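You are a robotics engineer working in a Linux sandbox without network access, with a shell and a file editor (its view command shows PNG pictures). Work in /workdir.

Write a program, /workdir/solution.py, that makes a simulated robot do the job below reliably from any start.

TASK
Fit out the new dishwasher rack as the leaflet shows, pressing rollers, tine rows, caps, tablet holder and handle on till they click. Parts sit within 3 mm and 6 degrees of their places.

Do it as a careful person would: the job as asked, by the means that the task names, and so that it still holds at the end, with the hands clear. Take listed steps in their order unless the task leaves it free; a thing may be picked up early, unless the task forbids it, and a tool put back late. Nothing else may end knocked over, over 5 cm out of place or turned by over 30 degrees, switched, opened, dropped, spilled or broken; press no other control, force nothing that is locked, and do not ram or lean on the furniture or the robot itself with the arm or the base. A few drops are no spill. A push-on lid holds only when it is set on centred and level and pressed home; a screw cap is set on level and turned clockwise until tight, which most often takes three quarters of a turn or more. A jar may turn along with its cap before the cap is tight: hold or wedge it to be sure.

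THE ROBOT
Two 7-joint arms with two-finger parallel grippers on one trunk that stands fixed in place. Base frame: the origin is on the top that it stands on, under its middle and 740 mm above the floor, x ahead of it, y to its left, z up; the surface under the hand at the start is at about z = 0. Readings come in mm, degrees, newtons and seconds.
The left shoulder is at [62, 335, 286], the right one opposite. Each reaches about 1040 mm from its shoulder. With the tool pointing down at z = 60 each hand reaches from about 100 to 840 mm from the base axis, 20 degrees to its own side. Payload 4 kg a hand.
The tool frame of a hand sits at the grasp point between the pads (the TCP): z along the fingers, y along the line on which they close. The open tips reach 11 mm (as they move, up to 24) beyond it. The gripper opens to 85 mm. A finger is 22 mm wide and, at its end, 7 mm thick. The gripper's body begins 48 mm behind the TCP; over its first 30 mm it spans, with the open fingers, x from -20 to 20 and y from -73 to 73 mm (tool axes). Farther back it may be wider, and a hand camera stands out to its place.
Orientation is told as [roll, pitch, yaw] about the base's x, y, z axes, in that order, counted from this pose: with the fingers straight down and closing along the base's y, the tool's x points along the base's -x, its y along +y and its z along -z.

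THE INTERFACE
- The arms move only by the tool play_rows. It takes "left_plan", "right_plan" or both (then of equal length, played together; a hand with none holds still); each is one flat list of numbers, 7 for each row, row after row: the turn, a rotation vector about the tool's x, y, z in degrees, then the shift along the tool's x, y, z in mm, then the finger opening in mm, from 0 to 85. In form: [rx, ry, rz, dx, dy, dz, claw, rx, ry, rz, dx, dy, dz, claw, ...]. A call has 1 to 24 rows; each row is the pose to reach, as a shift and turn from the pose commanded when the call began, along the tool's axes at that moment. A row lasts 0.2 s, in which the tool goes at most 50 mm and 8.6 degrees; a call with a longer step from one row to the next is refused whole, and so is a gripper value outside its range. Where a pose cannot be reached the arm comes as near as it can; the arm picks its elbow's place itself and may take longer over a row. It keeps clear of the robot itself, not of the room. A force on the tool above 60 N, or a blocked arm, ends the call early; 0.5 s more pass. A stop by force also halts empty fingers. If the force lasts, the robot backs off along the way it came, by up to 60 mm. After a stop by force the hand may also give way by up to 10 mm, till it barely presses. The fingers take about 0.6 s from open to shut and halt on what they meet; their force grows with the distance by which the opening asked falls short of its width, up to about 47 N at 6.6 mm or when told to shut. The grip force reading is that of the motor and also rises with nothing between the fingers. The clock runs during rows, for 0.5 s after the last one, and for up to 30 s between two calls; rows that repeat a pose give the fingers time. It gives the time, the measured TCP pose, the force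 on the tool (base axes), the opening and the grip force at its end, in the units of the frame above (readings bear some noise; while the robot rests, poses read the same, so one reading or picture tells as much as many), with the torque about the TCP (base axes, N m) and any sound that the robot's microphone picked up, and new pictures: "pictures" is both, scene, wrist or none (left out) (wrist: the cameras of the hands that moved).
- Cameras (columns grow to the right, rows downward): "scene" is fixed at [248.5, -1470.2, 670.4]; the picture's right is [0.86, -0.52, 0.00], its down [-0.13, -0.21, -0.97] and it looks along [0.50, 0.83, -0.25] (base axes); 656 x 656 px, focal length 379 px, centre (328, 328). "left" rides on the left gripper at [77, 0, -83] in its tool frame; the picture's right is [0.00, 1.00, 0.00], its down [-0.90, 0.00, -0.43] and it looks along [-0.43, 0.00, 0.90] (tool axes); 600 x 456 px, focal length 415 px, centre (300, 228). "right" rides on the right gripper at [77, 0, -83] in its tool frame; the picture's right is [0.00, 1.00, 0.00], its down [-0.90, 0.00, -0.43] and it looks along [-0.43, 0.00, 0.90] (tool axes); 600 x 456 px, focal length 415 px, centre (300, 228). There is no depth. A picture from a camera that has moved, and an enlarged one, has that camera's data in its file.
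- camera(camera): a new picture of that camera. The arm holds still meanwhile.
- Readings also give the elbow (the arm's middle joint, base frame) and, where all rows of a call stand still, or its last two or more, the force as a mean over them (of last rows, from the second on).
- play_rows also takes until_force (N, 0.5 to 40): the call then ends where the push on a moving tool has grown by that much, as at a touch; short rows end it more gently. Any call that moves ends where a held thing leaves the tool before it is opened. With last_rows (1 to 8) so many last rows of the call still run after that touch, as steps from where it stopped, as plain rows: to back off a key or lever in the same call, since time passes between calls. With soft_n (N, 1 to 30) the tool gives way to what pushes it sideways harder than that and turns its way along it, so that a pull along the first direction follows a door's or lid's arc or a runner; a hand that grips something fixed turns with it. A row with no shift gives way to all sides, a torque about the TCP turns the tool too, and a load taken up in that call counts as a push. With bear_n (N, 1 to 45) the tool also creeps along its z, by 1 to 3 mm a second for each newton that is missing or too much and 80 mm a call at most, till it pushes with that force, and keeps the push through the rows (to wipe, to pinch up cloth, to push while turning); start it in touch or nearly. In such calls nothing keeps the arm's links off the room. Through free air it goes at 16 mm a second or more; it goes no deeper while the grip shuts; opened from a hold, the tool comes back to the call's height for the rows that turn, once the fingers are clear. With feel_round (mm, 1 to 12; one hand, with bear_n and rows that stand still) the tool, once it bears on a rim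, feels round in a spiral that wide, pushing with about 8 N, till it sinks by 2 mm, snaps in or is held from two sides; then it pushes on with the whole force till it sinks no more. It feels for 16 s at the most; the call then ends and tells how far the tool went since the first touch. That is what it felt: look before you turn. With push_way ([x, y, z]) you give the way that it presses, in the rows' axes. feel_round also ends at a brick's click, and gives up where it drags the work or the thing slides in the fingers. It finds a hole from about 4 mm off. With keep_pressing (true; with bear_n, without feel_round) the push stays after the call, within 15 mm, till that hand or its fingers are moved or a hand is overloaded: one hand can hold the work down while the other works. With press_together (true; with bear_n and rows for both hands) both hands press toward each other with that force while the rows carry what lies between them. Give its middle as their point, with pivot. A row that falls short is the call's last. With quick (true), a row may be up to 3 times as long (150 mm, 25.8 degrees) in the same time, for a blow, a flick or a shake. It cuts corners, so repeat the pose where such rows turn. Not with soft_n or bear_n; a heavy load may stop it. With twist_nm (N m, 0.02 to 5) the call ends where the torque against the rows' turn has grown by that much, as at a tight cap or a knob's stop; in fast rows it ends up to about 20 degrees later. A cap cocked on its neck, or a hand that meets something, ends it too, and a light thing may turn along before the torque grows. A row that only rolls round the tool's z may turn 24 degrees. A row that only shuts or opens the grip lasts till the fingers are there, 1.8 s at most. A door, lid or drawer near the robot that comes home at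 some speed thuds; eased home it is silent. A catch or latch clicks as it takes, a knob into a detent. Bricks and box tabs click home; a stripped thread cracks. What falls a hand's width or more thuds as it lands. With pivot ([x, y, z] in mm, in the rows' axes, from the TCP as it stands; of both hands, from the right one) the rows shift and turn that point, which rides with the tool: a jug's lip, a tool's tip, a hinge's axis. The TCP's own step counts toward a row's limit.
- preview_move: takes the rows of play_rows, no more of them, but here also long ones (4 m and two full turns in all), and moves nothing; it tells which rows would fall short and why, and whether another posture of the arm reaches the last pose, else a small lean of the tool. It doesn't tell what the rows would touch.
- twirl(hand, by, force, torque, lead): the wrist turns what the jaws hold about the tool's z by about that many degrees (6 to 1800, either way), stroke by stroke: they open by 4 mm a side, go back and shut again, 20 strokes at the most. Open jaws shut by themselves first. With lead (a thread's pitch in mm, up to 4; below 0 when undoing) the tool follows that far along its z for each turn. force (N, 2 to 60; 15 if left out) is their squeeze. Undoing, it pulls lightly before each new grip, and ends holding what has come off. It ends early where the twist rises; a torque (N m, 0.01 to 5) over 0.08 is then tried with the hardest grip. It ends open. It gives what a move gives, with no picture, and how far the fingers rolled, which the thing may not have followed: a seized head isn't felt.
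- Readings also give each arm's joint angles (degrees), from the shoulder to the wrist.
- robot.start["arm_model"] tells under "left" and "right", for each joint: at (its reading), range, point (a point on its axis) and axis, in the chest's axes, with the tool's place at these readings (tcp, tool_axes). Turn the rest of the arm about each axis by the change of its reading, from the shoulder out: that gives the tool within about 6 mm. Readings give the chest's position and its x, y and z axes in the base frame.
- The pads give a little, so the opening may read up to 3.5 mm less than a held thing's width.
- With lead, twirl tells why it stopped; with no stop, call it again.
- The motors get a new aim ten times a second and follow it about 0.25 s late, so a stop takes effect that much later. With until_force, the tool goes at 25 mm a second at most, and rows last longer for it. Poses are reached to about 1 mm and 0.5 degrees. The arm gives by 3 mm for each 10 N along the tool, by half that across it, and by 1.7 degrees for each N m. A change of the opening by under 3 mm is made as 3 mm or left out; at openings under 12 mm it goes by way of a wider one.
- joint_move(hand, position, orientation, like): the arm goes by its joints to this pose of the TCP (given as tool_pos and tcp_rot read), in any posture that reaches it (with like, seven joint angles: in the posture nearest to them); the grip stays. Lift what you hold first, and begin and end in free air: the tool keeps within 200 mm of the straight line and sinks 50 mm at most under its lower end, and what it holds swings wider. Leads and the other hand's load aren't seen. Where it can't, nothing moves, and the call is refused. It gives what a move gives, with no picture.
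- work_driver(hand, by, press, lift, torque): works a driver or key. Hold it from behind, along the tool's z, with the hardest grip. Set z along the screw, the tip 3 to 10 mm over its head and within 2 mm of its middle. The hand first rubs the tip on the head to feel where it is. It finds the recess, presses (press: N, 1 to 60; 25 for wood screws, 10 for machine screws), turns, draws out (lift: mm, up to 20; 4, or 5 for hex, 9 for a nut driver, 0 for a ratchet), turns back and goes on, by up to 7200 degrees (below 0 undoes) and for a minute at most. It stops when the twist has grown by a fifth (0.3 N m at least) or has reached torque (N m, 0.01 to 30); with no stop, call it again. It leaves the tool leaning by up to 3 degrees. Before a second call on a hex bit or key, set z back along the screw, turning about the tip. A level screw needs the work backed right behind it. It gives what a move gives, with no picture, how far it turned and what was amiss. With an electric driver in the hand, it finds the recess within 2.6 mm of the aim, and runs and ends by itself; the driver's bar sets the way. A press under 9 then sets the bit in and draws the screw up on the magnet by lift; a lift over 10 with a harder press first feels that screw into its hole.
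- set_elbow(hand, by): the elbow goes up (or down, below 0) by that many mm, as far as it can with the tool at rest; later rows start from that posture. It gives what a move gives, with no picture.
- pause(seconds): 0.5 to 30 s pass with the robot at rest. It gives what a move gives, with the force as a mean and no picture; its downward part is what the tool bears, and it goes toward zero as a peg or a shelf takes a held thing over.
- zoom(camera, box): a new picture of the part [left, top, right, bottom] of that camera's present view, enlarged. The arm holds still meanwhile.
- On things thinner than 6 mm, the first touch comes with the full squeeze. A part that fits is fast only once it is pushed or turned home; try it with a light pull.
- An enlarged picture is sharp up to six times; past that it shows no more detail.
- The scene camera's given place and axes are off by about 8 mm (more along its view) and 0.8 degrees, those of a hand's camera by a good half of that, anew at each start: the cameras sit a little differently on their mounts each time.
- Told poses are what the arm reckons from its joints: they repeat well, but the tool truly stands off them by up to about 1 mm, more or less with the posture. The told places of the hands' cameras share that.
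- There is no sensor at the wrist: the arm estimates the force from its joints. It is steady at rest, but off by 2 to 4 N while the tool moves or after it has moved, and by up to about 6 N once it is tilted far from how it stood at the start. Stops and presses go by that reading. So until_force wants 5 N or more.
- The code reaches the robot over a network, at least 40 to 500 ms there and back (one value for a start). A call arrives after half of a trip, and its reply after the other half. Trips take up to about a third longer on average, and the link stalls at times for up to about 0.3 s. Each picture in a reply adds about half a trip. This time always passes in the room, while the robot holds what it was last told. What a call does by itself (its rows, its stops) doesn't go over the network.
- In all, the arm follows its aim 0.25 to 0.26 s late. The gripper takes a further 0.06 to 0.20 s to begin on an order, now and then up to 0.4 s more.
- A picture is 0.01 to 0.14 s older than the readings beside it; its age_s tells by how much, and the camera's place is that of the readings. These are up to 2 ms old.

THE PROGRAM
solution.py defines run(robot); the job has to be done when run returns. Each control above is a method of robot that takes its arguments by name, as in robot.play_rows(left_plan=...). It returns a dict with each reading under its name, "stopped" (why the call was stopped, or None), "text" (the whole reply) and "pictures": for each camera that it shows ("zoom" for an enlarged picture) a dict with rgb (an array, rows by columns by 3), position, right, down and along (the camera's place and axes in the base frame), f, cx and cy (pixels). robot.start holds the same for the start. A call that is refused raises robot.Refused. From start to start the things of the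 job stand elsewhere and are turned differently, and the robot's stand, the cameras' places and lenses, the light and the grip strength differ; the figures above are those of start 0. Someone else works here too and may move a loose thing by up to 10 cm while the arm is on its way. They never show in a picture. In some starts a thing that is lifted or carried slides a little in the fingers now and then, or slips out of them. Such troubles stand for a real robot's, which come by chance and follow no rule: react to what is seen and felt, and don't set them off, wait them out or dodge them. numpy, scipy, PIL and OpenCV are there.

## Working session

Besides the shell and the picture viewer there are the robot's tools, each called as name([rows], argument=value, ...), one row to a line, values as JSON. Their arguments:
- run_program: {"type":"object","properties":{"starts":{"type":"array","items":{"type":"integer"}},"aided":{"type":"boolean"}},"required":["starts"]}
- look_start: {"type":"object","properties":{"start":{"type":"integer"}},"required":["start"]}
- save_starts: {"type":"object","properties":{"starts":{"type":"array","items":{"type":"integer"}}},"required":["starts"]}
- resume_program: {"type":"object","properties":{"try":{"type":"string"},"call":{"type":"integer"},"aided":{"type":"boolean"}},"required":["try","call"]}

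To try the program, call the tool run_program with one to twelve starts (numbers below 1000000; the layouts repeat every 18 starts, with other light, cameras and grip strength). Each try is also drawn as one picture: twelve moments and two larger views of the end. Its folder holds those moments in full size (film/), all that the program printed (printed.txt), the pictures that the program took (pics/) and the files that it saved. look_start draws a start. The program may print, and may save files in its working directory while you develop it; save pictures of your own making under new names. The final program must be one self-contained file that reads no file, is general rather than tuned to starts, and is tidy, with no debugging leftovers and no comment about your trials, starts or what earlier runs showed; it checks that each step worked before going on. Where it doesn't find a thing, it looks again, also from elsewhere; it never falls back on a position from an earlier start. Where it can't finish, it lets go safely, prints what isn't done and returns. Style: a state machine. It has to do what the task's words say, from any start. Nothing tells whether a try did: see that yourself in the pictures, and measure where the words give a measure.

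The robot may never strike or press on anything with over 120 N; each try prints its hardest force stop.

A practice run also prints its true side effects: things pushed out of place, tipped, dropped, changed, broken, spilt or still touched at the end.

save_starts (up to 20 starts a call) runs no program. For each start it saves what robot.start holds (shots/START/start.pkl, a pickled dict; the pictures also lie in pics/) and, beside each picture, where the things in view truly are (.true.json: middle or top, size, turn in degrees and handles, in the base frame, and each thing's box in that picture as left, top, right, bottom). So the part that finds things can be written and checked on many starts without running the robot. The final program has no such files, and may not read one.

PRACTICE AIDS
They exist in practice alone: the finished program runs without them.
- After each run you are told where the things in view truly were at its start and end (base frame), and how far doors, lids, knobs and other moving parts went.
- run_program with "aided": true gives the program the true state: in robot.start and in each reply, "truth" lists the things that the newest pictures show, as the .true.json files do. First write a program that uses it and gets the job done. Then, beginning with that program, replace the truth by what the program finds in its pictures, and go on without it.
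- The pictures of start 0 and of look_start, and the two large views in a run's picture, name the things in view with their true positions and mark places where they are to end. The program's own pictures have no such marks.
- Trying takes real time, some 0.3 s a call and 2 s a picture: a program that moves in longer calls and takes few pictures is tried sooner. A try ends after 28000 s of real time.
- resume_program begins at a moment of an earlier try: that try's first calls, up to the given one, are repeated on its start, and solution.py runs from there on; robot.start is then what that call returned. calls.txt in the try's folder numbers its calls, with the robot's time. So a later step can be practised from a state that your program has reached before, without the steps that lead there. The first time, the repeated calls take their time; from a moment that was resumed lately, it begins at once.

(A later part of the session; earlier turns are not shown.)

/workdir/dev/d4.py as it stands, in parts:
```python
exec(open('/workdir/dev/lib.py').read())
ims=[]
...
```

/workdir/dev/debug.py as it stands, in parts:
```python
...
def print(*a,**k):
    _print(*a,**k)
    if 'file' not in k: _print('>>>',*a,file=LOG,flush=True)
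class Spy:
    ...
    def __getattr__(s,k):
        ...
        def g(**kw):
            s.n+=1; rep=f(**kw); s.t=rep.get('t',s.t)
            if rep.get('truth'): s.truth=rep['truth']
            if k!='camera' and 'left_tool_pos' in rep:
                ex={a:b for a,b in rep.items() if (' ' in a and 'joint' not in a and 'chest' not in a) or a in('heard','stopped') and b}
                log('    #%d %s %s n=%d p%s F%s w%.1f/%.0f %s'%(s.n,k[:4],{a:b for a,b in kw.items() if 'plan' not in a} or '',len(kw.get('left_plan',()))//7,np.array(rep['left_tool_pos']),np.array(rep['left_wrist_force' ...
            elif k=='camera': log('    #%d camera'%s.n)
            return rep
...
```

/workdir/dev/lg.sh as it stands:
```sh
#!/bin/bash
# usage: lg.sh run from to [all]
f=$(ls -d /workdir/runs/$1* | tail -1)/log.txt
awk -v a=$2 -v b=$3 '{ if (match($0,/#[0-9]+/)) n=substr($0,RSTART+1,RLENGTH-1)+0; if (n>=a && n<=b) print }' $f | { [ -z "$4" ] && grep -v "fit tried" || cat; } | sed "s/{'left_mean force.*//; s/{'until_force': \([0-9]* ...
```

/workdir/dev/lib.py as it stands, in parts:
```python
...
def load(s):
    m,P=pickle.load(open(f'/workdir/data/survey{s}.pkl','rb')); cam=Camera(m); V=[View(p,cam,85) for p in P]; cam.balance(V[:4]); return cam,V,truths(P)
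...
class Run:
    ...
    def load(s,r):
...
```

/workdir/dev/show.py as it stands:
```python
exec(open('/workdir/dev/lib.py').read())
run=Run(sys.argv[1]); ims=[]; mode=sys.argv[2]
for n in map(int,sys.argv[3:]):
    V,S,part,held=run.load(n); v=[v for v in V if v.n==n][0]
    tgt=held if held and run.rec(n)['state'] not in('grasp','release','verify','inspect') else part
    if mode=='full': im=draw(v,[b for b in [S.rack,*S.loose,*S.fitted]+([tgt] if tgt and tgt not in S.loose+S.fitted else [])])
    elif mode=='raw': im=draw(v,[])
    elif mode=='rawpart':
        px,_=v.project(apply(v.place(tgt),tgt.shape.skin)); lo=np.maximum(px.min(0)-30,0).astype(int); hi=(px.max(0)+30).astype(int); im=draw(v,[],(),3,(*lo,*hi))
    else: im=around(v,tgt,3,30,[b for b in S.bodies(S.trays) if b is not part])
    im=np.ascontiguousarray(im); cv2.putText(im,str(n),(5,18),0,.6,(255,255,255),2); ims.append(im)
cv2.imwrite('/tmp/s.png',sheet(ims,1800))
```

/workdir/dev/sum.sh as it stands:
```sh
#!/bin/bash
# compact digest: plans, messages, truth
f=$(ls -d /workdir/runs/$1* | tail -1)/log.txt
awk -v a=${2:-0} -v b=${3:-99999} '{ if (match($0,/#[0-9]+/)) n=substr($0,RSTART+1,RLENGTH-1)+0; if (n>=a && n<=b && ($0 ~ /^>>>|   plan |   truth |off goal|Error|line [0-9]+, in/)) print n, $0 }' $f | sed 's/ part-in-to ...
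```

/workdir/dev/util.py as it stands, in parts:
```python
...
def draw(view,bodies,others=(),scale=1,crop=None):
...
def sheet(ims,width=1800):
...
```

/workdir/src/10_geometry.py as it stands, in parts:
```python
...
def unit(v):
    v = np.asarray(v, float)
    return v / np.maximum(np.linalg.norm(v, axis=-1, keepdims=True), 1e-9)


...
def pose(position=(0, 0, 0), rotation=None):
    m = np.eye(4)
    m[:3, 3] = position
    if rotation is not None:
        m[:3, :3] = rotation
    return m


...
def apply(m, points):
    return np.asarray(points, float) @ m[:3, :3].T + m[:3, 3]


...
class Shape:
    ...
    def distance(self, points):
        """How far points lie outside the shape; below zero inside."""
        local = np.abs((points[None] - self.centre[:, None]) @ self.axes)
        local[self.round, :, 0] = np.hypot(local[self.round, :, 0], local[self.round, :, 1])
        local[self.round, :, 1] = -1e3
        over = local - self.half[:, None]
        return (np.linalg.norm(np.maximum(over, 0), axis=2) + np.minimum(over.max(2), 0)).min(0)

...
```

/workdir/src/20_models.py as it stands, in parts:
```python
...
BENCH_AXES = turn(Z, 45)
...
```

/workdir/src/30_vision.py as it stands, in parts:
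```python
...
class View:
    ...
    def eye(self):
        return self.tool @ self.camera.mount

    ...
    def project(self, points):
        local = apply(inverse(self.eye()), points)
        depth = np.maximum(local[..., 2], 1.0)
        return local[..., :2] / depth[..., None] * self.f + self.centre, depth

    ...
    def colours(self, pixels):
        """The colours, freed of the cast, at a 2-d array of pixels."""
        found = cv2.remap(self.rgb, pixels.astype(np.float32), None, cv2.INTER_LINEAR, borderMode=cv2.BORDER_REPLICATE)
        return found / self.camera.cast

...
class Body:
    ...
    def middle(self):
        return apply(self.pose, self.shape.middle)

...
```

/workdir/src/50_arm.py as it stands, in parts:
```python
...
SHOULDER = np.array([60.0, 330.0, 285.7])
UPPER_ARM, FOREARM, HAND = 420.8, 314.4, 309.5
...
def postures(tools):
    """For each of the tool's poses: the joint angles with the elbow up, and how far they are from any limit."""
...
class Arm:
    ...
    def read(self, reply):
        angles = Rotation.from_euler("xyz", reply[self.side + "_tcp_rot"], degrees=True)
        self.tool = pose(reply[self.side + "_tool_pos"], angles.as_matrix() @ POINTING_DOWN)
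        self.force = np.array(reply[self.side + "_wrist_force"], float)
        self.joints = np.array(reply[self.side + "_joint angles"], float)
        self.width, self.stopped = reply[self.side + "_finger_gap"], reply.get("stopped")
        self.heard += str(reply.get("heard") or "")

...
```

View /tmp/s.png

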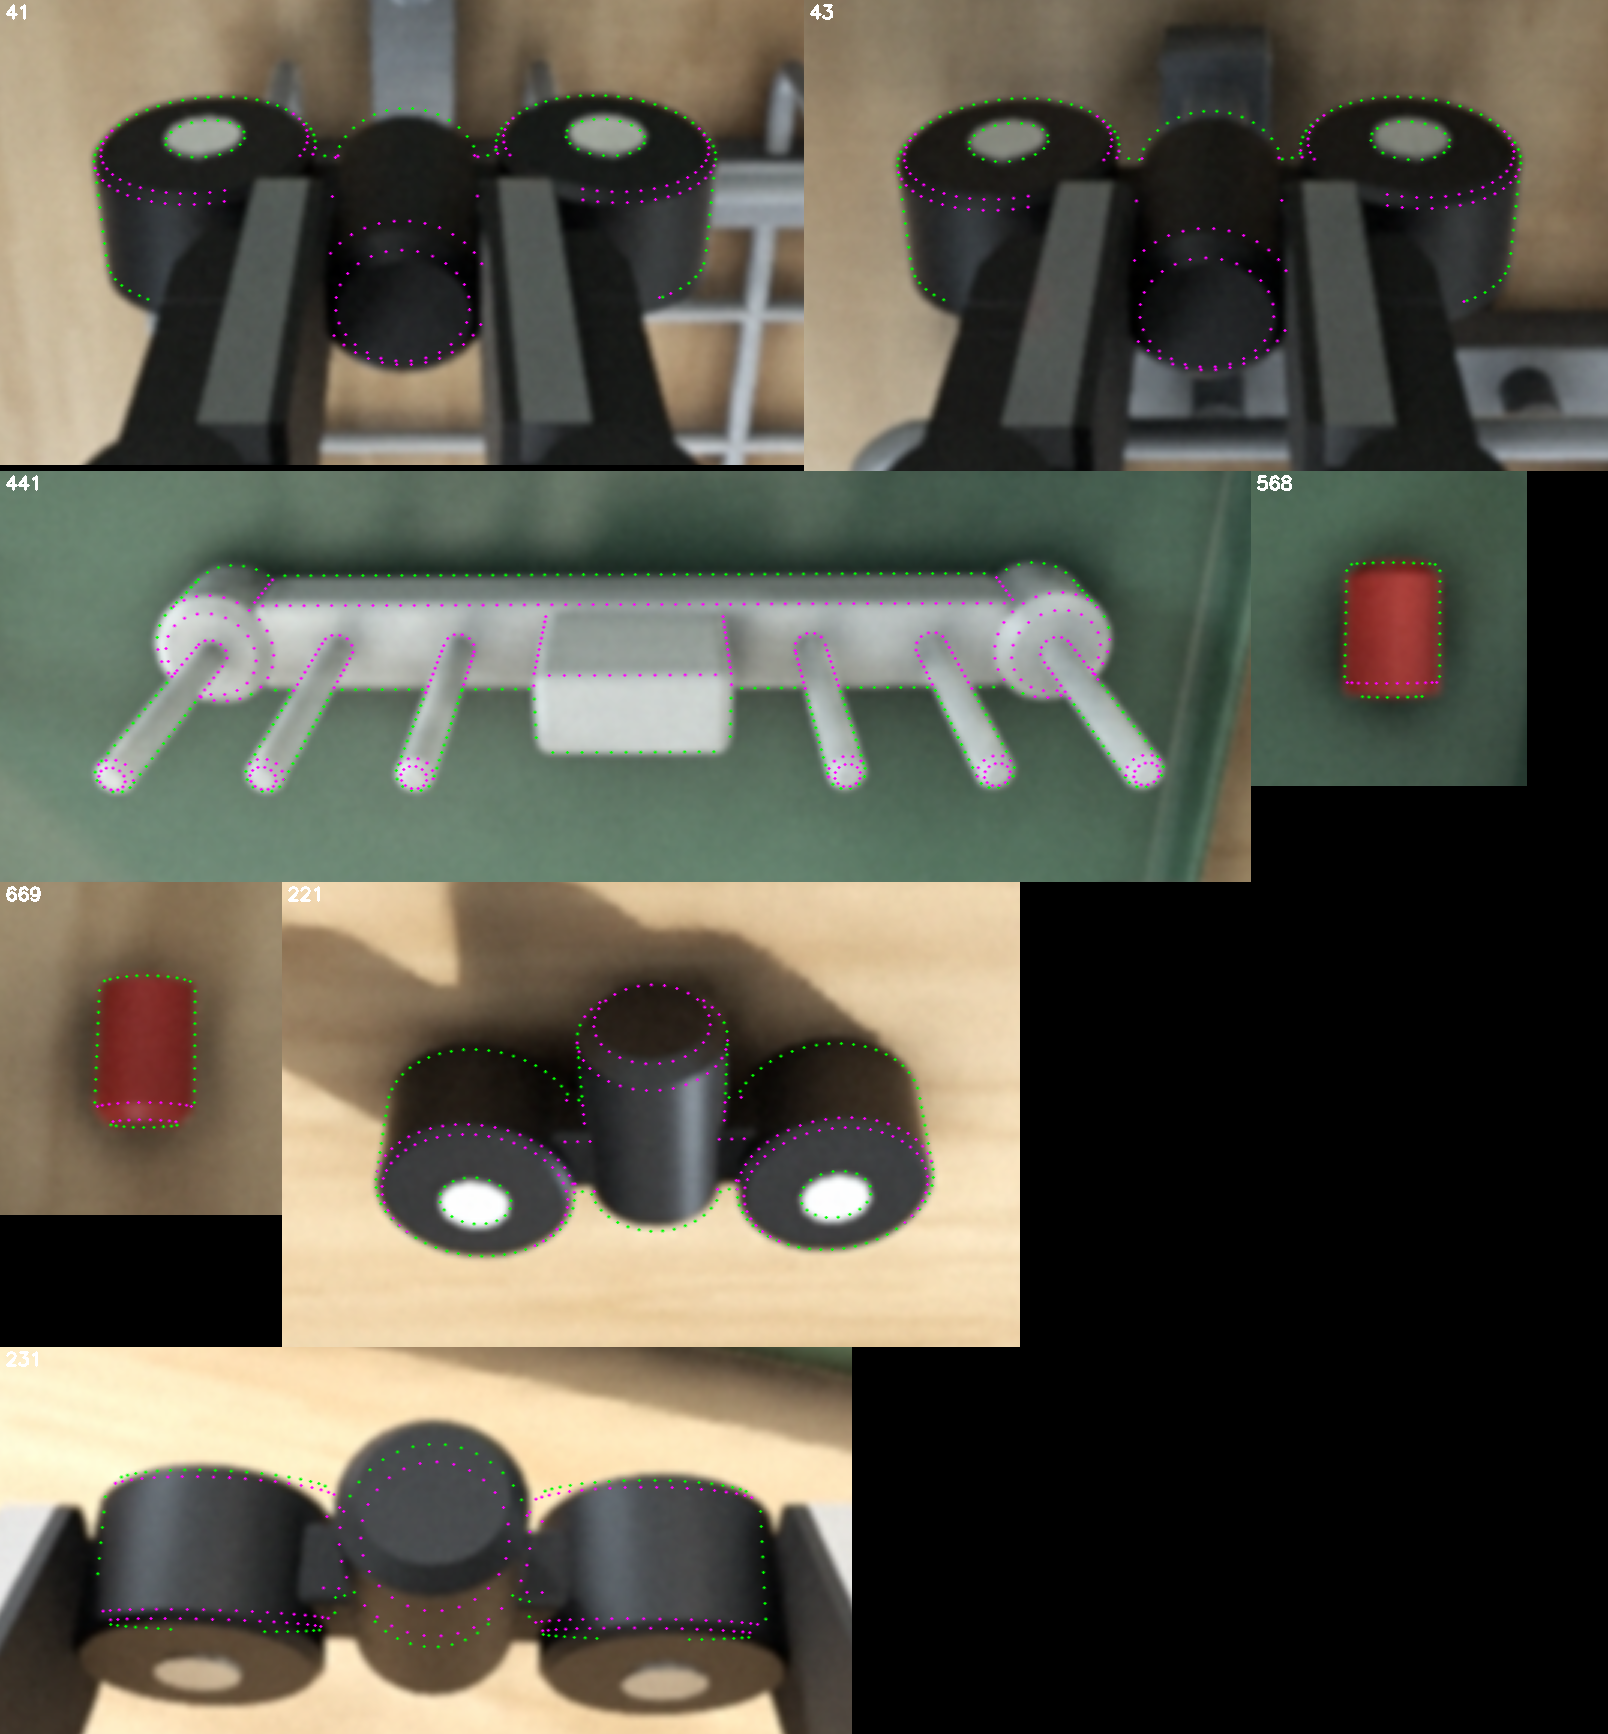

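```bash
cd /workdir && sed -i "s/'joint' not in a and 'chest' not in a)/'joint' not in a and 'chest' not in a and 'so far' not in a and 'mean f' not in a and 'stopped in' not in a)/" dev/debug.py; sed -i "s/| cut -c1-190/| sed \"s\/'hardest press.*\/\/; s\/'stops so far.*\/\/; s\/.s line, as far.*\/\/\" | cut -c1-190/" dev/lg.sh; dev/lg.sh 016_start2 46 76 | grep -E "u7" | cut -c1-90; echo; dev/lg.sh 016_start2 99 104; echo; dev/lg.sh 016_start2 544 557;  dev/lg.sh 016_start2 730 760 | cut -c1-120; dev/sum.sh 016_start2 760 1100
```

```text
 #46 play u7 n=12 p[420.8 207.4 58.1] F[-0.1 -0.5 -0.1] w16.8/38 TOUCH row 7
 #51 play u7 n=12 p[422.4 208.7 59.9] F[-1.2 -0.3 0.3] w16.8/38 TOUCH row 6
 #56 play u7 n=12 p[419.9 208.1 58.1] F[-2.2 0. -1.3] w16.8/37 TOUCH row 7
 #59 play u7 n=12 p[421.8 209.8 60. ] F[-1.5 0. 1.6] w16.8/38 TOUCH row 6
 #64 play u7 n=12 p[420.3 207.2 59. ] F[-0.4 -1.8 -0.2] w16.8/38 TOUCH row 7
 #69 play u7 n=12 p[419.9 208.9 58.4] F[ 0.6 -2. 0.6] w16.8/38 TOUCH row 7
 #73 play u7 n=12 p[421.6 206.1 59.8] F[ 0.1 -1.4 0.9] w16.8/37 TOUCH row 6

 #99 camera
 fit held roller clip sup 0.75 n136 d[ 0.8 -0.1 0.5 -0.1 0.6 -0.3] at[ 0.6 -0.2 31.9] 
 fit held roller clip sup 0.73 n138 d[ 1. -0.1 0.5 -0.2 1.1 -0.3] at[ 0.6 -0.2 32. ] 
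 fit follow_rack rack sup 0.85 n269 d[ 0.5 0.4 0.1 -0. 0. 0. ] at[484.9 359.9 44.1] 
== insert #99 t=196 cpu=17
 #100 play n=2 p[419.9 208.6 65. ] F[-1.1 -1.1 -0.3] w16.8/37 
 #101 play n=2 p[420. 208.6 65.2] F[-1.1 -1.1 -0.3] w16.8/37 
 #102 play n=2 p[420. 208.8 63.9] F[-1.7 -1.9 -0.1] w16.8/37 
 #103 play u7 n=12 p[418.9 208.3 52.6] F[-0.3 -1.6 0.8] w16.8/37 TOUCH row 12
 off goal [-0.4 -0.1 1.1 -0.1 -0.1 0.2]
== press #103 t=204 cpu=17
 #104 play n=2 p[419.1 208.3 52.4] F[-0.9 -1.3 4.7] w16.8/37 

 #544 play u7 n=5 p[322.8 348.6 124.4] F[ 0.1 -0.8 1.4] w13.7/33 {
 #545 camera
 fit held prong cap sup 0.80 n12 d[ 0.1 -0.2 -0.1 0. 0.2 0. ] at[ 0.1 -0.2 18.9] 
 fit held prong cap sup 0.79 n11 d[ 0.9 -0.1 -1.6 0.2 -0.3 0.1] at[ 1. -0.1 17.4] 
 fit follow_rack rack sup 0.81 n267 d[ 0.1 0. 0. -0. 0. 0. ] at[483.2 357.4 44. ] 
== insert #545 t=1018 cpu=55
 #546 play n=3 p[322.8 347.6 118.8] F[-0.7 -1.4 1.5] w13.7/32 {
 #547 play n=2 p[323.5 348.3 119. ] F[ 0. -1.2 1.3] w13.7/32 {
 #548 play n=2 p[321.9 347.8 119.1] F[ 0.1 -1.8 1.3] w13.7/33 {
 #549 play u7 n=13 p[323.1 348.2 105.7] F[-0.3 -1. 0.6] w13.7/32 TOUCH row 12
 off goal [ 0.4 -0. 1.4 0.2 0.3 -0. ]
== press #549 t=1025 cpu=55
 #550 play n=2 p[323.3 348.1 105.6] F[-1.3 -1.5 6.4] w13.7/32 {
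 #551 play n=2 p[323.2 348.2 105.6] F[-0.8 -2.9 9.3] w13.7/33 {
 #552 play n=2 p[323.2 348.2 105.5] F[-1.7 -3.5 15.6] w13.7/32 {
 #553 play n=2 p[323.4 348.3 105.4] F[-2.4 -4. 20.9] w13.7/32 {
 #554 play n=2 p[323.1 348.5 104.2] F[-2.1 -4.3 22.4] w13.7/32 {
 #555 play n=2 p[323. 348.3 102. ] F[-2.1 -4. 21.8] w13.7/32 {'heard': 'snap', 
 #556 play n=2 p[322.8 348.4 102. ] F[ 1.4 -2. 3.5] w13.7/32 {
 off goal [ 0.1 0.2 -2.3 0.1 0.1 -0. ]
== release #556 t=1033 cpu=55
 #557 play n=1 p[322.5 348.6 102. ] F[ 0.9 0. -0.3] w21.8/0 
 #730 camera
 fit held prong cap sup 0.86 n18 d[-0.9 -0. -0. 0. 0.5 -0. ] at[-9.3 -0. 19.2] 
 fit held prong cap sup 0.86 n18 d[-2.9 -0.1 2.4 0. 0.8 -0. ] at[-11.4 -0.1 21.6] 
 fit follow_rack rack sup 0.72 n235 d[ 0.1 -0.3 -0. -0. 0. -0.1] at[483.3 357.6 44. ] 
== align #730 t=1396 cpu=70
 #731 play u7 n=7 p[384.9 383.4 111.6] F[ 0.6 -2.7 2. ] w13.7/35 {
 #732 camera
 fit held prong cap sup 0.84 n19 d[-1.1 -0.1 -0.2 -0. -1.4 0. ] at[-9.2 -0.1 18.8] 
 fit held prong cap sup 0.85 n18 d[-3.3 -0.1 2.5 0. -1.2 -0. ] at[-11.5 -0.1 21.5] 
 fit follow_rack rack sup 0.66 n213 d[ 0.1 0.2 -0.1 -0. -0. 0.1] at[483.4 357.8 43.9] 
== insert #732 t=1398 cpu=70
 #733 play n=2 p[384.2 382.7 107.8] F[-0.3 -2.2 1.1] w13.7/34 {
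 #734 play n=2 p[384.8 383.5 107.8] F[ 0.3 -2.6 1.7] w13.7/35 {
 #735 play n=2 p[384.8 383.4 107.7] F[ 0.2 -2.6 1.7] w13.7/35 {
 #736 play u7 n=14 p[384.2 383.6 95.4] F[ 1.6 -1.9 3.1] w13.7/35 TOUCH row 12
 off goal [-0.2 0.1 2.7 0.4 0.4 0. ]
== press #736 t=1406 cpu=70
 #737 play n=2 p[384.1 383.6 95.5] F[ 2.8 -2.5 5.6] w13.7/36 {
 #738 play n=2 p[384.1 383.5 95.3] F[ 2.5 -2.8 9.9] w13.7/35 {
 #739 play n=2 p[384.1 383.6 95.1] F[ 2.3 -3. 12.7] w13.7/35 {
 #740 play n=2 p[384.1 383.6 95.1] F[ 3.5 -4.1 15.2] w13.7/36 {
 #741 play n=2 p[384.2 383.6 94.9] F[ 3.1 -4.3 20.2] w13.7/36 {
 #742 play n=2 p[384.1 383.5 94.9] F[ 4.1 -5.4 22.8] w13.7/36 {
 #743 play n=2 p[384.1 383.8 94.5] F[ 4. -5.4 24.8] w13.7/35 {
 #744 play n=2 p[383.9 383.8 93.3] F[ 5.1 -5.7 25.1] w13.7/36 {
 #745 play n=2 p[383.8 384.1 92.2] F[ 3.6 -7.1 24.8] w13.7/35 {
 #746 play n=2 p[383.4 384.5 90.2] F[ 3.7 -6.6 24.4] w13.7/36 {
 #747 play n=2 p[383.1 384.7 89.3] F[ 3.9 -7. 23.5] w13.7/35 {
 #748 play n=2 p[382.8 385.2 87.6] F[ 5.1 -5.7 22.9] w13.7/34 {
 #749 play n=2 p[382.5 385.5 86.3] F[ 4.5 -6.6 23. ] w13.3/34 {
 #750 play n=2 p[382.2 385.9 84.5] F[ 4.2 -6.6 22.9] w13.3/33 {
 #751 play n=2 p[382.2 385.9 83.4] F[ 4.4 -7.3 22.9] w13.3/34 {
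 #752 play n=2 p[381.9 386.5 82.1] F[ 3.4 -7.3 23. ] w13.3/33 {
 #753 play n=2 p[381.5 386.8 80. ] F[ 3.1 -7.2 22.9] w13.3/33 {
 #754 play n=2 p[381. 386.9 78.9] F[ 3.5 -8.1 22.5] w13.3/33 {
 #755 play n=2 p[380.9 387.3 77.3] F[ 2.9 -8.8 23. ] w13.3/32 {
 #756 play n=2 p[380.6 387.7 76.4] F[ 2.4 -8.7 22.7] w13.3/32 {
 #757 play n=2 p[380.6 387.6 76.8] F[ 1.7 -5. 11.4] w13.3/32 {
 off goal [ -3.8 4.1 -15.9 0.2 0. -0.1]
== release #757 t=1429 cpu=70
 #758 play n=1 p[380.6 387.6 76.9] F[ 0.1 -2.5 2.7] w21.8/0 
 #759 play n=5 p[378.3 388.7 98.9] F[ 0.9 -1.1 1.3] w21.8/0 {
 #760 play n=3 p[380.9 388.5 139. ] F[ 0.5 -2.1 0.8] w21.8/0 {
762 >>> prong cap: it is not home;762 T cap [24.9 22.8 -1.6] 0 mine 0 [77.0, 96.0];767 T cap [24.4 22.7 0.9] 0 mine 1 [77.0, 96.0];767 plan S0.1 h0 1u/0>0d/0 g22,22;812 >>> prong cap: it did not go on its seat;812 off goal [0.4 -1.3 46. -0.2 0.2 -0.];824 T cap [23.7 23.1 0.9] 0 mine 1 [77.0, 96.0];824 plan S0.0 h0 1d/0>0d/0 g22,22;841 off goal [-0. -0. 1.5 -0.1 -0. -0.3];854 off goal [0.8 0.6 -9.7 -0.1 0.1 -0.3];859 
>>> fitted a prong cap;859 T cap [23.4 22.7 -1.3] 0 mine 1 [77.0, 96.0];865 T cap [-0.2 1.9 0.] 90 mine 90 [3.0, 20.0];865 plan S8.8 h0 39u/14>52d/0 g26,22;908 >>> prong cap: it did not go on its seat;908 off goal [0.2 -1.7 43. -0.1 0.1 0.3];921 T cap [-0.5 -0.2 -0.4] 90 mine 90 [-3.0, 17.0];921 plan S5.8 h0 60u/0>30d/0 g22,22;938 off goal [0.3 -0.4 2.2 0.1 0.2 -0.3];944 off goal [-0.1 -0.5 0.8 -0.1 0. 0.1];949 
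>>> fitted a prong cap;949 T cap [48.3 46.2 -0.4] 0 mine 1 [77.0, 96.0];953 T cap [0.2 -0. -0.] 90 mine 90 [3.0, 19.0];953 plan S12.3 h0 46d/14>44u/0 g28,22;965 >>> prong cap: it slid in the fingers;1001 >>> prong cap: it did not go on its seat;1001 off goal [0.8 -1.4 41.2 0.2 0. 0.2];1015 T cap [0.5 0.4 -0.4] 90 mine 90 [4.0, 18.0];1015 plan r1:12.8 h1 0u/0>0d/0 g27,27;1038 T cap [-0.2 0.5 -0.1] 90 mine 90 [1.0, 21.0];1038 plan S4.5 h0 59u/0>30d/0 g22,22;1083 >>> prong cap: it did not go on its seat;1083 off goal [1. -1.1 39.6 0. 0.2 0.1];1095 T cap [0.2 0. 0.1] 90 mine 90 [-1.0, 15.0];1095 plan S4.1 h0 59u/0>30d/0 g22,22;
```

```bash
cd /workdir && for r in "776 812" "836 842" "872 908" "932 938" "965 1001" "1048 1083"; do dev/lg.sh 016_start2 $r | grep -E "u7 n=1[2-9]|held|follow" | sed 's/ w1.*//; s/ play u7 n=1.//; s/fit held prong cap//; s/fit follow_rack rack//' | tr '\n' ';'; echo; echo; done; grep -B0 camera runs/016_start2/log.txt | awk '{print substr($1,2)}' | awk '$1>775 && $1<1060' | tr '\n' ' '
```

```text
  sup 0.77 n10 d[-0.1 -0.1 -0.1 0.1 -1. 0. ] at[ 0.1 -0.1 6.9] ;  sup 0.77 n10 d[ 0.1 -0.1 -0.5 0.1 -1.3 0. ] at[ 0.3 -0.1 6.5] ;  sup 0.82 n580 d[-0.4 -0.1 0.2 -0. 0. -0.1] at[482.8 357.8 44.2] ;  sup 0.77 n10 d[-0. -0. 0.1 -0. -0.5 -0. ] at[ 0.1 -0. 7.1] ;  sup 0.77 n10 d[-0.2 -0.1 0.3 0. -0.4 0. ] at[-0.1 -0.1 7.3] ;  sup 0.80 n523 d[ 0.1 0.1 0.3 -0. 0. 0. ] at[482.9 357.8 44.3] ; #782 p[370.5 398. 102.8] F[-0.9 -0.4 1.8]; #787 p[372.6 398.3 104.4] F[-1.3 -0.8 1.6]; #792 p[369.7 398.1 102.9] F[ 1.7 -4.1 2.3]; #795 p[371.2 399. 103.7] F[-0.5 -1.4 0.3]; #800 p[370.1 397.6 101.9] F[0. 0.4 0.7]; #805 p[369.5 399.9 104.3] F[-1.3 -1.6 1.5]; #810 p[371. 396.7 103.3] F[ 1. -2.1 -0.8];

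  sup 0.77 n10 d[ 0.2 -0.1 0.5 -0.2 0.5 0. ] at[ 0.1 -0.1 10.5] ;  sup 0.77 n10 d[-0.2 -0.1 0.9 -0.2 0.6 0. ] at[-0.3 -0.2 10.9] ;  sup 0.82 n361 d[ 0.1 0.1 0.2 -0. 0. 0.1] at[482.6 357.5 44.2] ; #841 p[370.1 397. 97.7] F[-0.6 -1. 0.1];

  sup 0.71 n18 d[ 0.8 0. 1. -0. 0.4 0.2] at[-4.7 0. 23.2] ;  sup 0.80 n20 d[-4. 0.3 6.8 -0.4 -4.8 1.8] at[-8.9 -0. 28.4] ;  sup 0.63 n209 d[ 0.4 0.1 0.1 -0. 0. 0. ] at[482.8 357.3 44.1] ;  sup 0.72 n18 d[ 0.8 -0. 1. -0.2 1.1 1. ] at[-4.7 -0.1 23.4] ;  sup 0.73 n18 d[-0. 0.1 2.7 -0.3 5.7 2. ] at[-6. -0.2 25.7] ;  sup 0.72 n205 d[-0. 0.3 0. -0. 0. 0. ] at[482.7 357.6 44. ] ; #882 p[410.3 405.1 107.4] F[ 0.7 -1.4 3.2]; #887 p[412.1 405.3 107.6] F[-0.1 -1.3 1.2]; #890 p[408.5 405.2 107.6] F[ 1.9 -2.8 1.6]; #895 p[410.9 406.3 107.4] F[ 0.9 -1.3 2.5]; #899 p[409.3 403.5 107.4] F[ 0.4 -2.4 2.4]; #903 p[409.1 406.7 107.7] F[ 2.4 -1.7 3.4]; #906 p[410.8 403.6 107.4] F[ 0.4 -1.6 1.7];

  sup 0.73 n12 d[ 0.2 -0. 0.4 0.1 -0.5 -0.3] at[-8. -0. 17.9] ;  sup 0.77 n14 d[-0.6 -0.2 1.5 0.3 -0.3 -0.6] at[-8.9 -0.1 19. ] ;  sup 0.75 n337 d[-0.3 -0.1 0.2 -0.1 0. 0.1] at[482.4 357.5 44.2] ;  sup 0.63 n10 d[ 0.2 -0.1 0.5 0.1 -0.4 -0.2] at[-8. -0.1 18. ] ;  sup 0.64 n11 d[ 0.9 0.1 -1.7 -0. -5.1 -0.1] at[-6.6 0.1 15.4] ;  sup 0.78 n321 d[-0.1 0.1 0.1 -0. 0. 0.1] at[482.3 357.6 44.1] ; #938 p[406. 431.2 99.5] F[-0.3 -1.9 1.9];

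  sup 0.59 n21 d[ 0.9 0. 0.3 -0.6 -1.7 -2.8] at[ 9.5 -0.4 22.6] ;  sup 0.81 n26 d[ 3.6 -0.2 3.3 -0.8 10.7 -2.2] at[10.6 -0.5 24.3] ;  sup 0.82 n27 d[ 0. -0. 0. 0. 0.3 0.1] at[10.6 -0.5 24.3] ;  sup 0.80 n26 d[-0.1 -0. 0.2 0. 0.1 0.1] at[10.5 -0.5 24.5] ;  sup 0.83 n221 d[ 0.1 0.2 0. 0. 0. -0. ] at[482.2 357.2 44. ] ;  sup 0.84 n26 d[ 0. -0. 0. 0.1 0.4 0.2] at[10.6 -0.5 24.3] ;  sup 0.84 n26 d[-0. -0.1 0.1 0.1 0.4 0.3] at[10.5 -0.5 24.4] ;  sup 0.81 n212 d[-0.1 -0.1 0.1 0. 0. -0. ] at[482.2 357.2 44.1] ; #973 p[435.3 428.2 111.4] F[ 0.3 -2. 2. ]; #976 p[436.8 427.8 111.7] F[ 0.5 -1.7 3.2]; #981 p[432.4 428.2 111.3] F[ 0.2 -1.1 2.6]; #986 p[434.9 429.5 111.6] F[ 1.1 -1.5 1.7]; #989 p[433.7 427.1 111.6] F[ 1.3 -0.7 2.3]; #994 p[434.3 429. 111.4] F[ 1.6 -1.8 2.3]; #999 p[435.5 426.5 111.6] F[ 0.2 -1.1 2.2];

  sup 0.77 n10 d[-0.6 -0. -0.2 0. -1.7 -0.1] at[-8.6 -0. 17.3] ;  sup 0.77 n10 d[-1.4 -0.1 0.7 0.1 -2.2 -0.2] at[-9.4 -0.1 18. ] ;  sup 0.79 n333 d[ 0.2 -0. 0.2 -0. 0. -0.1] at[482.4 357.2 44.2] ;  sup 0.79 n11 d[-0.6 -0. -0.1 -0. -1.6 0.1] at[-8.6 -0.1 17.3] ;  sup 0.77 n10 d[-1.6 -0.1 0.9 0. -1.8 -0. ] at[-9.6 -0.1 18.3] ;  sup 0.79 n337 d[ 0.1 -0.1 0.1 -0. 0. -0. ] at[482.5 357. 44.1] ; #1055 p[432.3 436.1 106.7] F[-1.1 0.1 2.9]; #1059 p[434.8 435.6 108. ] F[-0.1 -2.1 2.1]; #1063 p[431.2 436.3 106.4] F[ 0.5 -1.5 2.7]; #1068 p[433.8 437.1 108.2] F[ 1.4 -2.4 2.2]; #1071 p[432.1 434. 108.3] F[ 1.4 -3.1 2.3]; #1076 p[431.8 436.9 105.8] F[-0.7 -3. 2.5]; #1081 p[433.7 434. 108. ] F[ 0.5 -3. 1.9];

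776 778 814 822 824 826 835 837 859 862 865 867 876 878 910 918 921 924 932 934 949 951 953 955 965 967 969 1004 1012 1015 1017 1027 1036 1038 1040 1049 1051 
```

```bash
cd /workdir && python3 dev/show.py 016_start2 part 862 865 867 876 878 910 951 953 965 969 1049 1051 776 778 && echo ok
```

```text
ok
```

View /tmp/s.png

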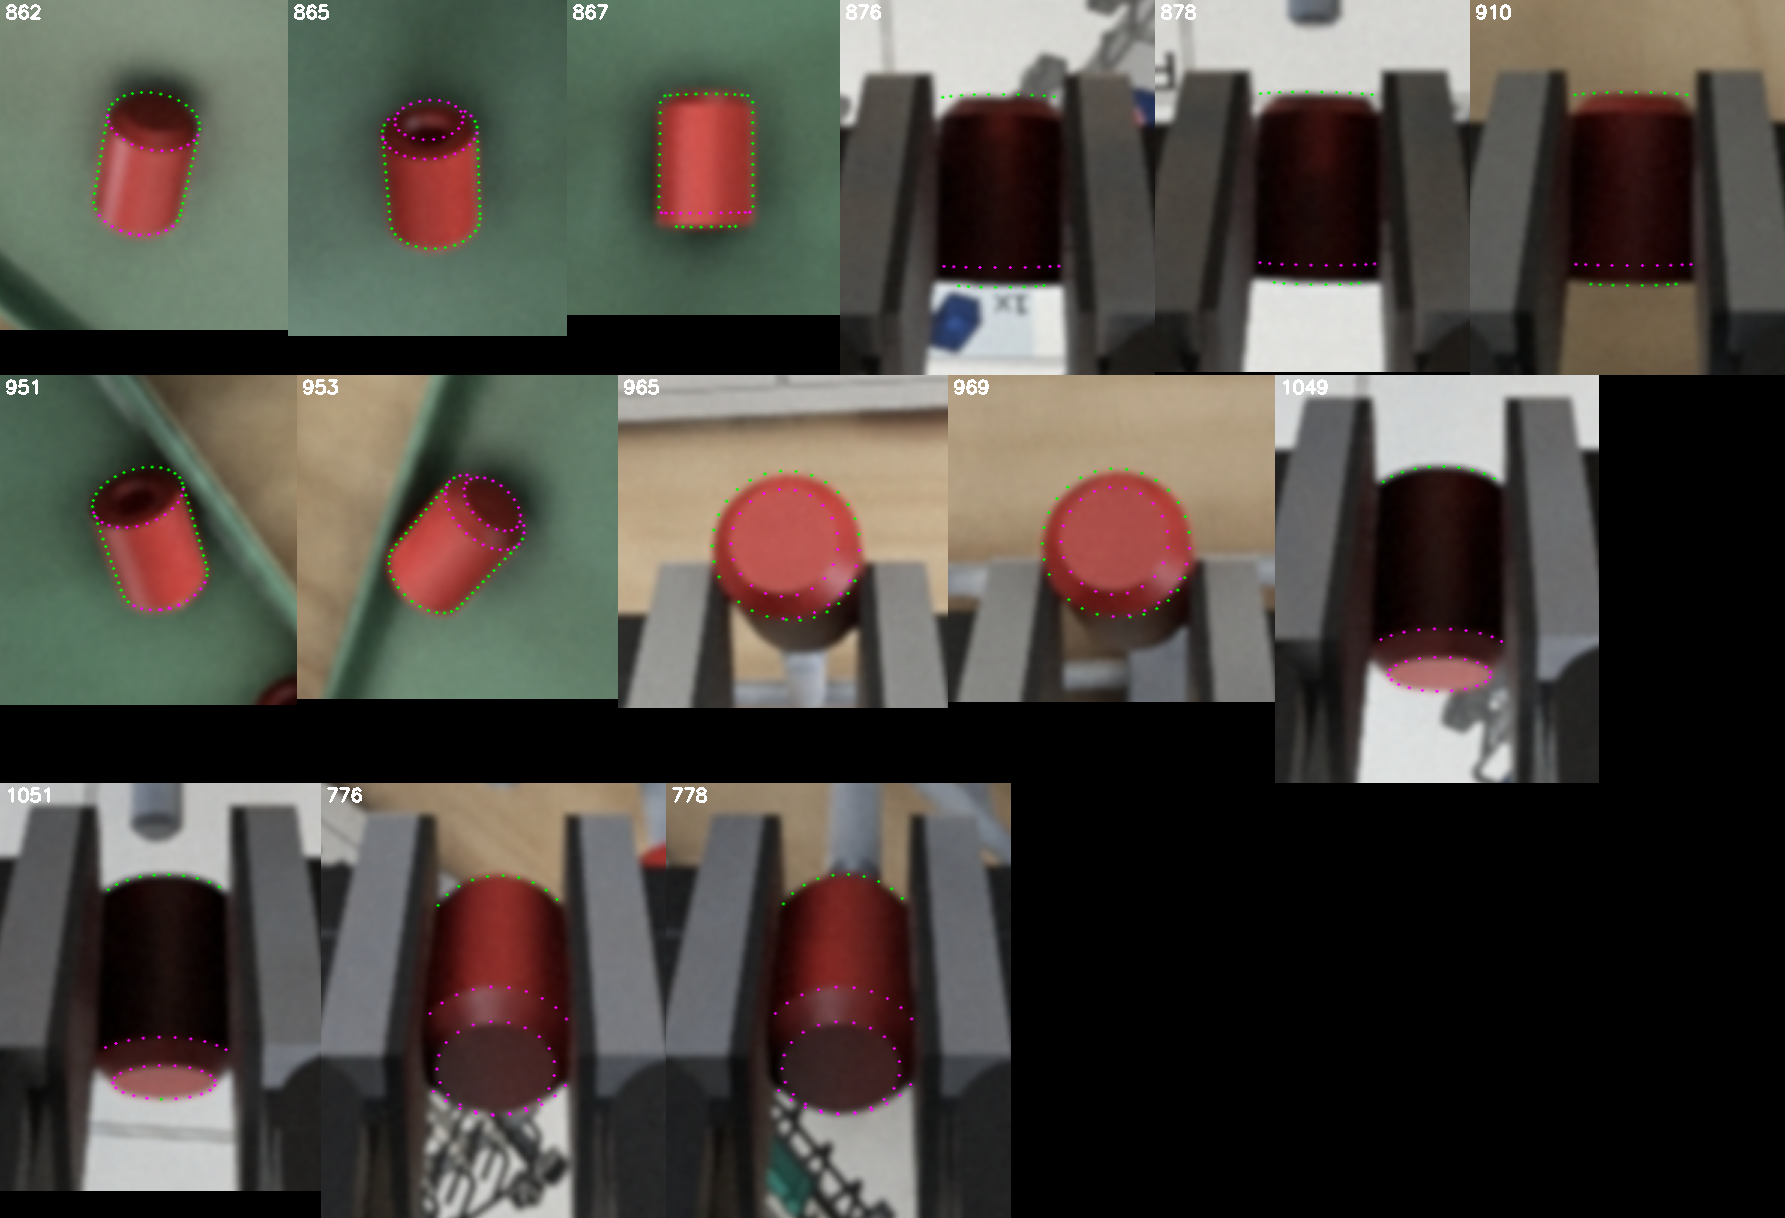

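```bash
cd /workdir && cat > solution.py <<'EOF'
import numpy as np, time
def show(tag,r):
    print(tag,'t%.1f'%r['t'],np.round(r['left_tool_pos'],1),np.round(r['left_wrist_force'],1),r['left_finger_gap'],{k:v for k,v in r.items() if k not in('text','pictures','truth','t') and not k.startswith(('left_','right_','chest')) and v})
def run(robot):
    g=8.0
    def mv(x,y,z,n=2,**k): return robot.play_rows(left_plan=[v for i in range(n) for v in (0,0,0,x*min(1,(i+1)/(n-1)),y*min(1,(i+1)/(n-1)),z*min(1,(i+1)/(n-1)),g)],**k)
    show('start',robot.start)
    for i in range(4): show('push',mv(0,0,1.5))
    show('up',mv(0,0,-20,4))
    for off in ((2.5,0),(-2.5,2.5),(0,-5)):
        show('side',mv(*off,0))
        show('touch',mv(0,0,22,12,until_force=7))
        r=robot.play_rows(left_plan=[0,0,0,0,0,0,g]*2,bear_n=12,feel_round=4,push_way=[0,0,1]); show('feel',r)
        z=r['left_tool_pos'][2]
        show('up',mv(0,0,-(68-z),4))
EOF
```

```text
(no output)
```

resume_program(try="016_start2", call=46, aided=true)

```text
start 2: the program ran to its end; ended at 148 s after 17 calls; force stops 0; side effects: rk roller0 is still touched; picture: runs/017_start2/film.png
truly, at the start (base frame, mm): wire rack frame middle [485.0, 359.0, 44.0], turned 44.0 degrees; cutlery holder middle [663.0, 529.0, 35.0], turned 45.0 degrees; cutlery divider middle [723.0, 588.0, 45.0], turned 45.0 degrees; tine row middle [364.0, -16.0, 30.0], turned 42.0 degrees; tine row middle [329.0, 23.0, 30.0], turned 42.0 degrees; tine row middle [295.0, 61.0, 30.0], turned 42.0 degrees; tine row middle [260.0, 100.0, 30.0], turned 42.0 degrees; rack handle middle [199.0, 131.0, 15.0], turned 42.0 degrees; roller clip middle [764.0, 410.0, 21.0], turned 45.0 degrees; roller clip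 middle [803.0, 449.0, 21.0], turned 45.0 degrees; roller clip middle [841.0, 488.0, 21.0], turned 45.0 degrees; roller clip middle [925.0, 597.0, 9.0], turned -96.0 degrees; prong cap middle [446.0, 64.0, 14.0], turned 42.0 degrees; prong cap middle [445.0, 106.0, 11.0], turned -60.0 degrees; prong cap middle [409.0, 147.0, 11.0], turned -63.0 degrees; prong cap middle [366.0, 151.0, 11.0], turned -99.0 degrees
truly, at the end (base frame, mm): wire rack frame middle [485.0, 359.0, 44.0], turned 44.0 degrees; cutlery holder middle [663.0, 529.0, 35.0], turned 45.0 degrees; cutlery divider middle [723.0, 588.0, 45.0], turned 45.0 degrees; tine row middle [364.0, -16.0, 30.0], turned 42.0 degrees; tine row middle [329.0, 23.0, 30.0], turned 42.0 degrees; tine row middle [295.0, 61.0, 30.0], turned 42.0 degrees; tine row middle [260.0, 100.0, 30.0], turned 42.0 degrees; rack handle middle [199.0, 131.0, 15.0], turned 42.0 degrees; roller clip middle [420.0, 207.0, 38.0], turned -136.0 degrees; roller clip middle [803.0, 449.0, 21.0], turned 45.0 degrees; roller clip middle [841.0, 488.0, 21.0], turned 45.0 degrees; roller clip middle [925.0, 597.0, 9.0], turned -96.0 degrees; tablet holder middle [769.0, 664.0, 18.0], turned 167.0 degrees; parts tray middle [310.0, 90.0, 6.0], turned 42.0 degrees; leaflet middle [300.0, 555.0, 133.0], turned 46.0 degrees
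rom two sides; the commanded pose is now the measured one'}
up t126.5 [419.4 205.7  67.8] [-0.8 -0.3 -1. ] 16.8 {"left joints allow a turn about the tool's z of": [120.0, -360.0]}
side t127.6 [419.9 209.3  67.7] [-0.7 -0.2 -0.4] 16.8 {"left joints allow a turn about the tool's z of": [120.0, -360.0]}
touch t129.6 [419.4 209.1  60.3] [-1.1  0.4  1. ] 16.8 {'stopped': "stopped in row 6 (left hand): the force on the tool changed by as much as was asked; the commanded pose now lies on the row's line, as far along as the tool got", "left joints allow a turn about the tool's z of": [120.0, -360.0], 'stopped in row 6 (left hand)': "the force on the tool changed by as much as was asked; the commanded pose now lies on the row's line, as far along as the tool got"}
feel t135.0 [419.9 206.6  50.8] [ 0.6 -0.9  3.5] 16.8 {'stopped': 'stopped in row 2 (left hand): it sank and bears again, or is held from two sides; the commanded pose is now the measured one', "left joints allow a turn about the tool's z of": [120.0, -360.0], 'the left tool went since the first touch': [0.5, -2.3, -9.3], 'stopped in row 2 (left hand)': 'it sank and bears again, or is held from two sides; the commanded pose is now the measured one'}
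up t136.5 [420.2 206.5  67.7] [-0.3 -1.   0.1] 16.8 {"left joints allow a turn about the tool's z of": [120.0, -360.0]}
side t137.6 [423.2 203.4  67.4] [ 0.4  0.4 -0.5] 16.8 {"left joints allow a turn about the tool's z of": [120.0, -360.0]}
touch t139.7 [423.6 202.6  59.7] [ 1.3 -1.7  0.7] 16.8 {'stopped': "stopped in row 7 (left hand): the force on the tool changed by as much as was asked; the commanded pose now lies on the row's line, as far along as the tool got", "left joints allow a turn about the tool's z of": [120.0, -360.0], 'stopped in row 7 (left hand)': "the force on the tool changed by as much as was asked; the commanded pose now lies on the row's line, as far along as the tool got"}
feel t146.5 [421.2 207.9  51.1] [-0.5 -0.9  1.2] 16.8 {'stopped': 'stopped in row 2 (left hand): it sank and bears again, or is held from two sides; the commanded pose is now the measured one', "left joints allow a turn about the tool's z of": [120.0, -360.0], 'the left tool went since the first touch': [-2.7, 5.1, -8.6], 'stopped in row 2 (left hand)': 'it sank and bears again, or is held from two sides; the commanded pose is now the measured one'}
up t148.1 [421.  207.8  68. ] [-0.1 -1.5 -0.3] 16.8 {"left joints allow a turn about the tool's z of": [120.0, -360.0]}
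```

```bash
cd /workdir && cut -c1-75 runs/017_start2/printed.txt | head -10; grep -o "since the first touch.: [^]]*" runs/017_start2/printed.txt
```

```text
start t111.6 [420.7 207.3  58. ] [-0.1 -0.5 -0.1] 16.8 {'stopped': "stopped
push t112.8 [420.7 207.3  57.9] [-0.4 -0.5  2.4] 16.8 {"left joints allow a
push t113.9 [420.7 207.2  57.9] [-1.3  0.2  7.9] 16.8 {"left joints allow a
push t115.0 [420.7 207.2  57.9] [-1.8  0.4 10.5] 16.8 {"left joints allow a
push t116.2 [420.7 207.2  57.9] [-2.6  0.9 15.3] 16.8 {"left joints allow a
up t117.7 [421.1 207.9  72.4] [-0.4 -0.7 -1.2] 16.8 {"left joints allow a t
side t118.8 [419.  206.4  72.3] [-0.8  0.1 -1.5] 16.8 {"left joints allow a
touch t121.3 [418.6 205.7  60. ] [-1.5 -1.2 -1.2] 16.8 {'stopped': "stopped
feel t125.0 [419.6 205.7  51.1] [-1.1 -0.3  1.2] 16.8 {'stopped': 'stopped 
up t126.5 [419.4 205.7  67.8] [-0.8 -0.3 -1. ] 16.8 {"left joints allow a t
since the first touch': [0.8, 0.2, -8.8
since the first touch': [0.5, -2.3, -9.3
since the first touch': [-2.7, 5.1, -8.6
```

```bash
cd /workdir && cat > dev/h2.py <<'EOF'
exec(open('/workdir/dev/lib.py').read())
run=Run('016_start2')
def links(tools):
    j,e=postures(tools); az,lean=-np.radians(j[:,0]),np.radians(j[:,1])
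    el=SHOULDER+UPPER_ARM*np.column_stack([np.sin(lean)*np.cos(az),np.sin(lean)*np.sin(az),np.cos(lean)]); wr=tools[:,:3,3]-HAND*tools[:,:3,2]
    s=np.linspace(0,1,22)[:,None,None]
    return np.concatenate([SHOULDER+s*(el-SHOULDER),el+s*(wr-el)]).transpose(1,0,2)
for n,p in ((205,(631.8,746.3,26.8)),(221,(632.4,743.4,22.6)),(221,(632.4,743.1,47.3))):
    V,S,part,held=run.load(n); t=V[0].tool.copy(); t[:3,3]=p
    print(n,S.tall[-1].distance(links(t[None])[0]).min(), S.tall[-1].pose[:3,3]@BENCH_AXES)
ims=[]
for r in run.R:
    if r['state']=='inspect' and r['part'][0]=='prong cap':
        V,S,part,_=run.load(r); out=[]
        for v in V:
            for c,nn in (((0,0,0),-Z),((0,0,19),Z)):
                face=unit(v.eye()[:3,3]-apply(part.pose,c))@part.pose[:3,:3]@nn
                if face>.3:
                    g=np.stack(np.meshgrid(*[np.arange(-3.6,3.7,.6)]*2),-1).reshape(-1,2); g=g[np.hypot(*g.T)<3.9]
                    px=v.project(apply(part.pose,np.c_[g,0*g[:,0]]+c))[0]; L=v.colours(px[None]).sum(-1)[0]
                    A=np.c_[g,np.ones(len(g))]; res=L-A@np.linalg.lstsq(A,L,rcond=None)[0]
                    out.append('%s %.3f/%.3f L%d'%('hole' if nn[2]<0 else 'top',L.std()/(L.mean()+30),res.std()/(L.mean()+30),L.mean()))
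            q=v.project(part.middle())[0].astype(int); im=np.ascontiguousarray(draw(v,[],(),2,(q[0]-32,q[1]-32,q[0]+32,q[1]+32))); cv2.putText(im,str(V[0].n),(2,12),0,.4,(255,255,255),1); ims.append(im)
        print(V[0].n,sorted(out))
cv2.imwrite('/tmp/s.png',sheet(ims,1540))
EOF
python3 dev/h2.py
```

```text
205 43.90405953889369 [610.62  87.5   -0.02]
221 58.95032285379424 [610.62  87.5   -0.02]
221 62.884571375189395 [610.62  87.5   -0.02]
529 ['top 0.009/0.008 L261', 'top 0.010/0.007 L314']
563 ['hole 0.251/0.119 L117', 'top 0.311/0.290 L155']
577 ['hole 0.267/0.138 L106', 'top 0.311/0.284 L145']
592 ['hole 0.245/0.111 L110', 'top 0.331/0.302 L143']
607 ['hole 0.433/0.227 L130', 'top 0.065/0.032 L91']
641 ['hole 0.361/0.253 L98', 'top 0.075/0.030 L93']
665 ['hole 0.383/0.244 L78', 'top 0.075/0.034 L144']
678 ['hole 0.381/0.259 L78', 'top 0.074/0.038 L145']
691 ['hole 0.325/0.241 L74', 'top 0.072/0.033 L147']
705 ['hole 0.345/0.231 L88', 'top 0.069/0.030 L154']
719 ['hole 0.338/0.219 L70', 'top 0.058/0.029 L150']
764 ['top 0.011/0.008 L314', 'top 0.012/0.006 L344']
822 ['top 0.006/0.006 L363', 'top 0.011/0.010 L289']
862 ['hole 0.227/0.114 L123', 'top 0.233/0.219 L137']
918 ['hole 0.291/0.209 L109', 'top 0.063/0.033 L105']
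951 ['hole 0.276/0.196 L73', 'top 0.059/0.022 L116']
1012 ['hole 0.272/0.181 L67', 'top 0.099/0.027 L104']
1036 ['hole 0.344/0.226 L64', 'top 0.061/0.029 L140']
1093 ['hole 0.361/0.239 L76', 'top 0.059/0.021 L152']
1125 ['hole 0.371/0.255 L70', 'top 0.053/0.021 L117']
1189 ['hole 0.291/0.209 L91', 'top 0.078/0.021 L119']
1253 ['hole 0.305/0.218 L75', 'top 0.077/0.032 L106']
1274 ['hole 0.336/0.211 L69', 'top 0.056/0.022 L156']
1287 ['hole 0.337/0.213 L68', 'top 0.061/0.024 L157']
1300 ['hole 0.369/0.226 L73', 'top 0.051/0.028 L173']
1313 ['hole 0.374/0.269 L64', 'top 0.057/0.029 L164']
1327 ['hole 0.361/0.218 L79', 'top 0.057/0.028 L185']
1341 ['hole 0.348/0.240 L69', 'top 0.052/0.024 L167']
1355 ['hole 0.348/0.212 L73', 'top 0.064/0.028 L171']
1369 ['hole 0.359/0.226 L81', 'top 0.067/0.025 L175']
1383 ['hole 0.341/0.228 L67', 'top 0.051/0.029 L163']
```

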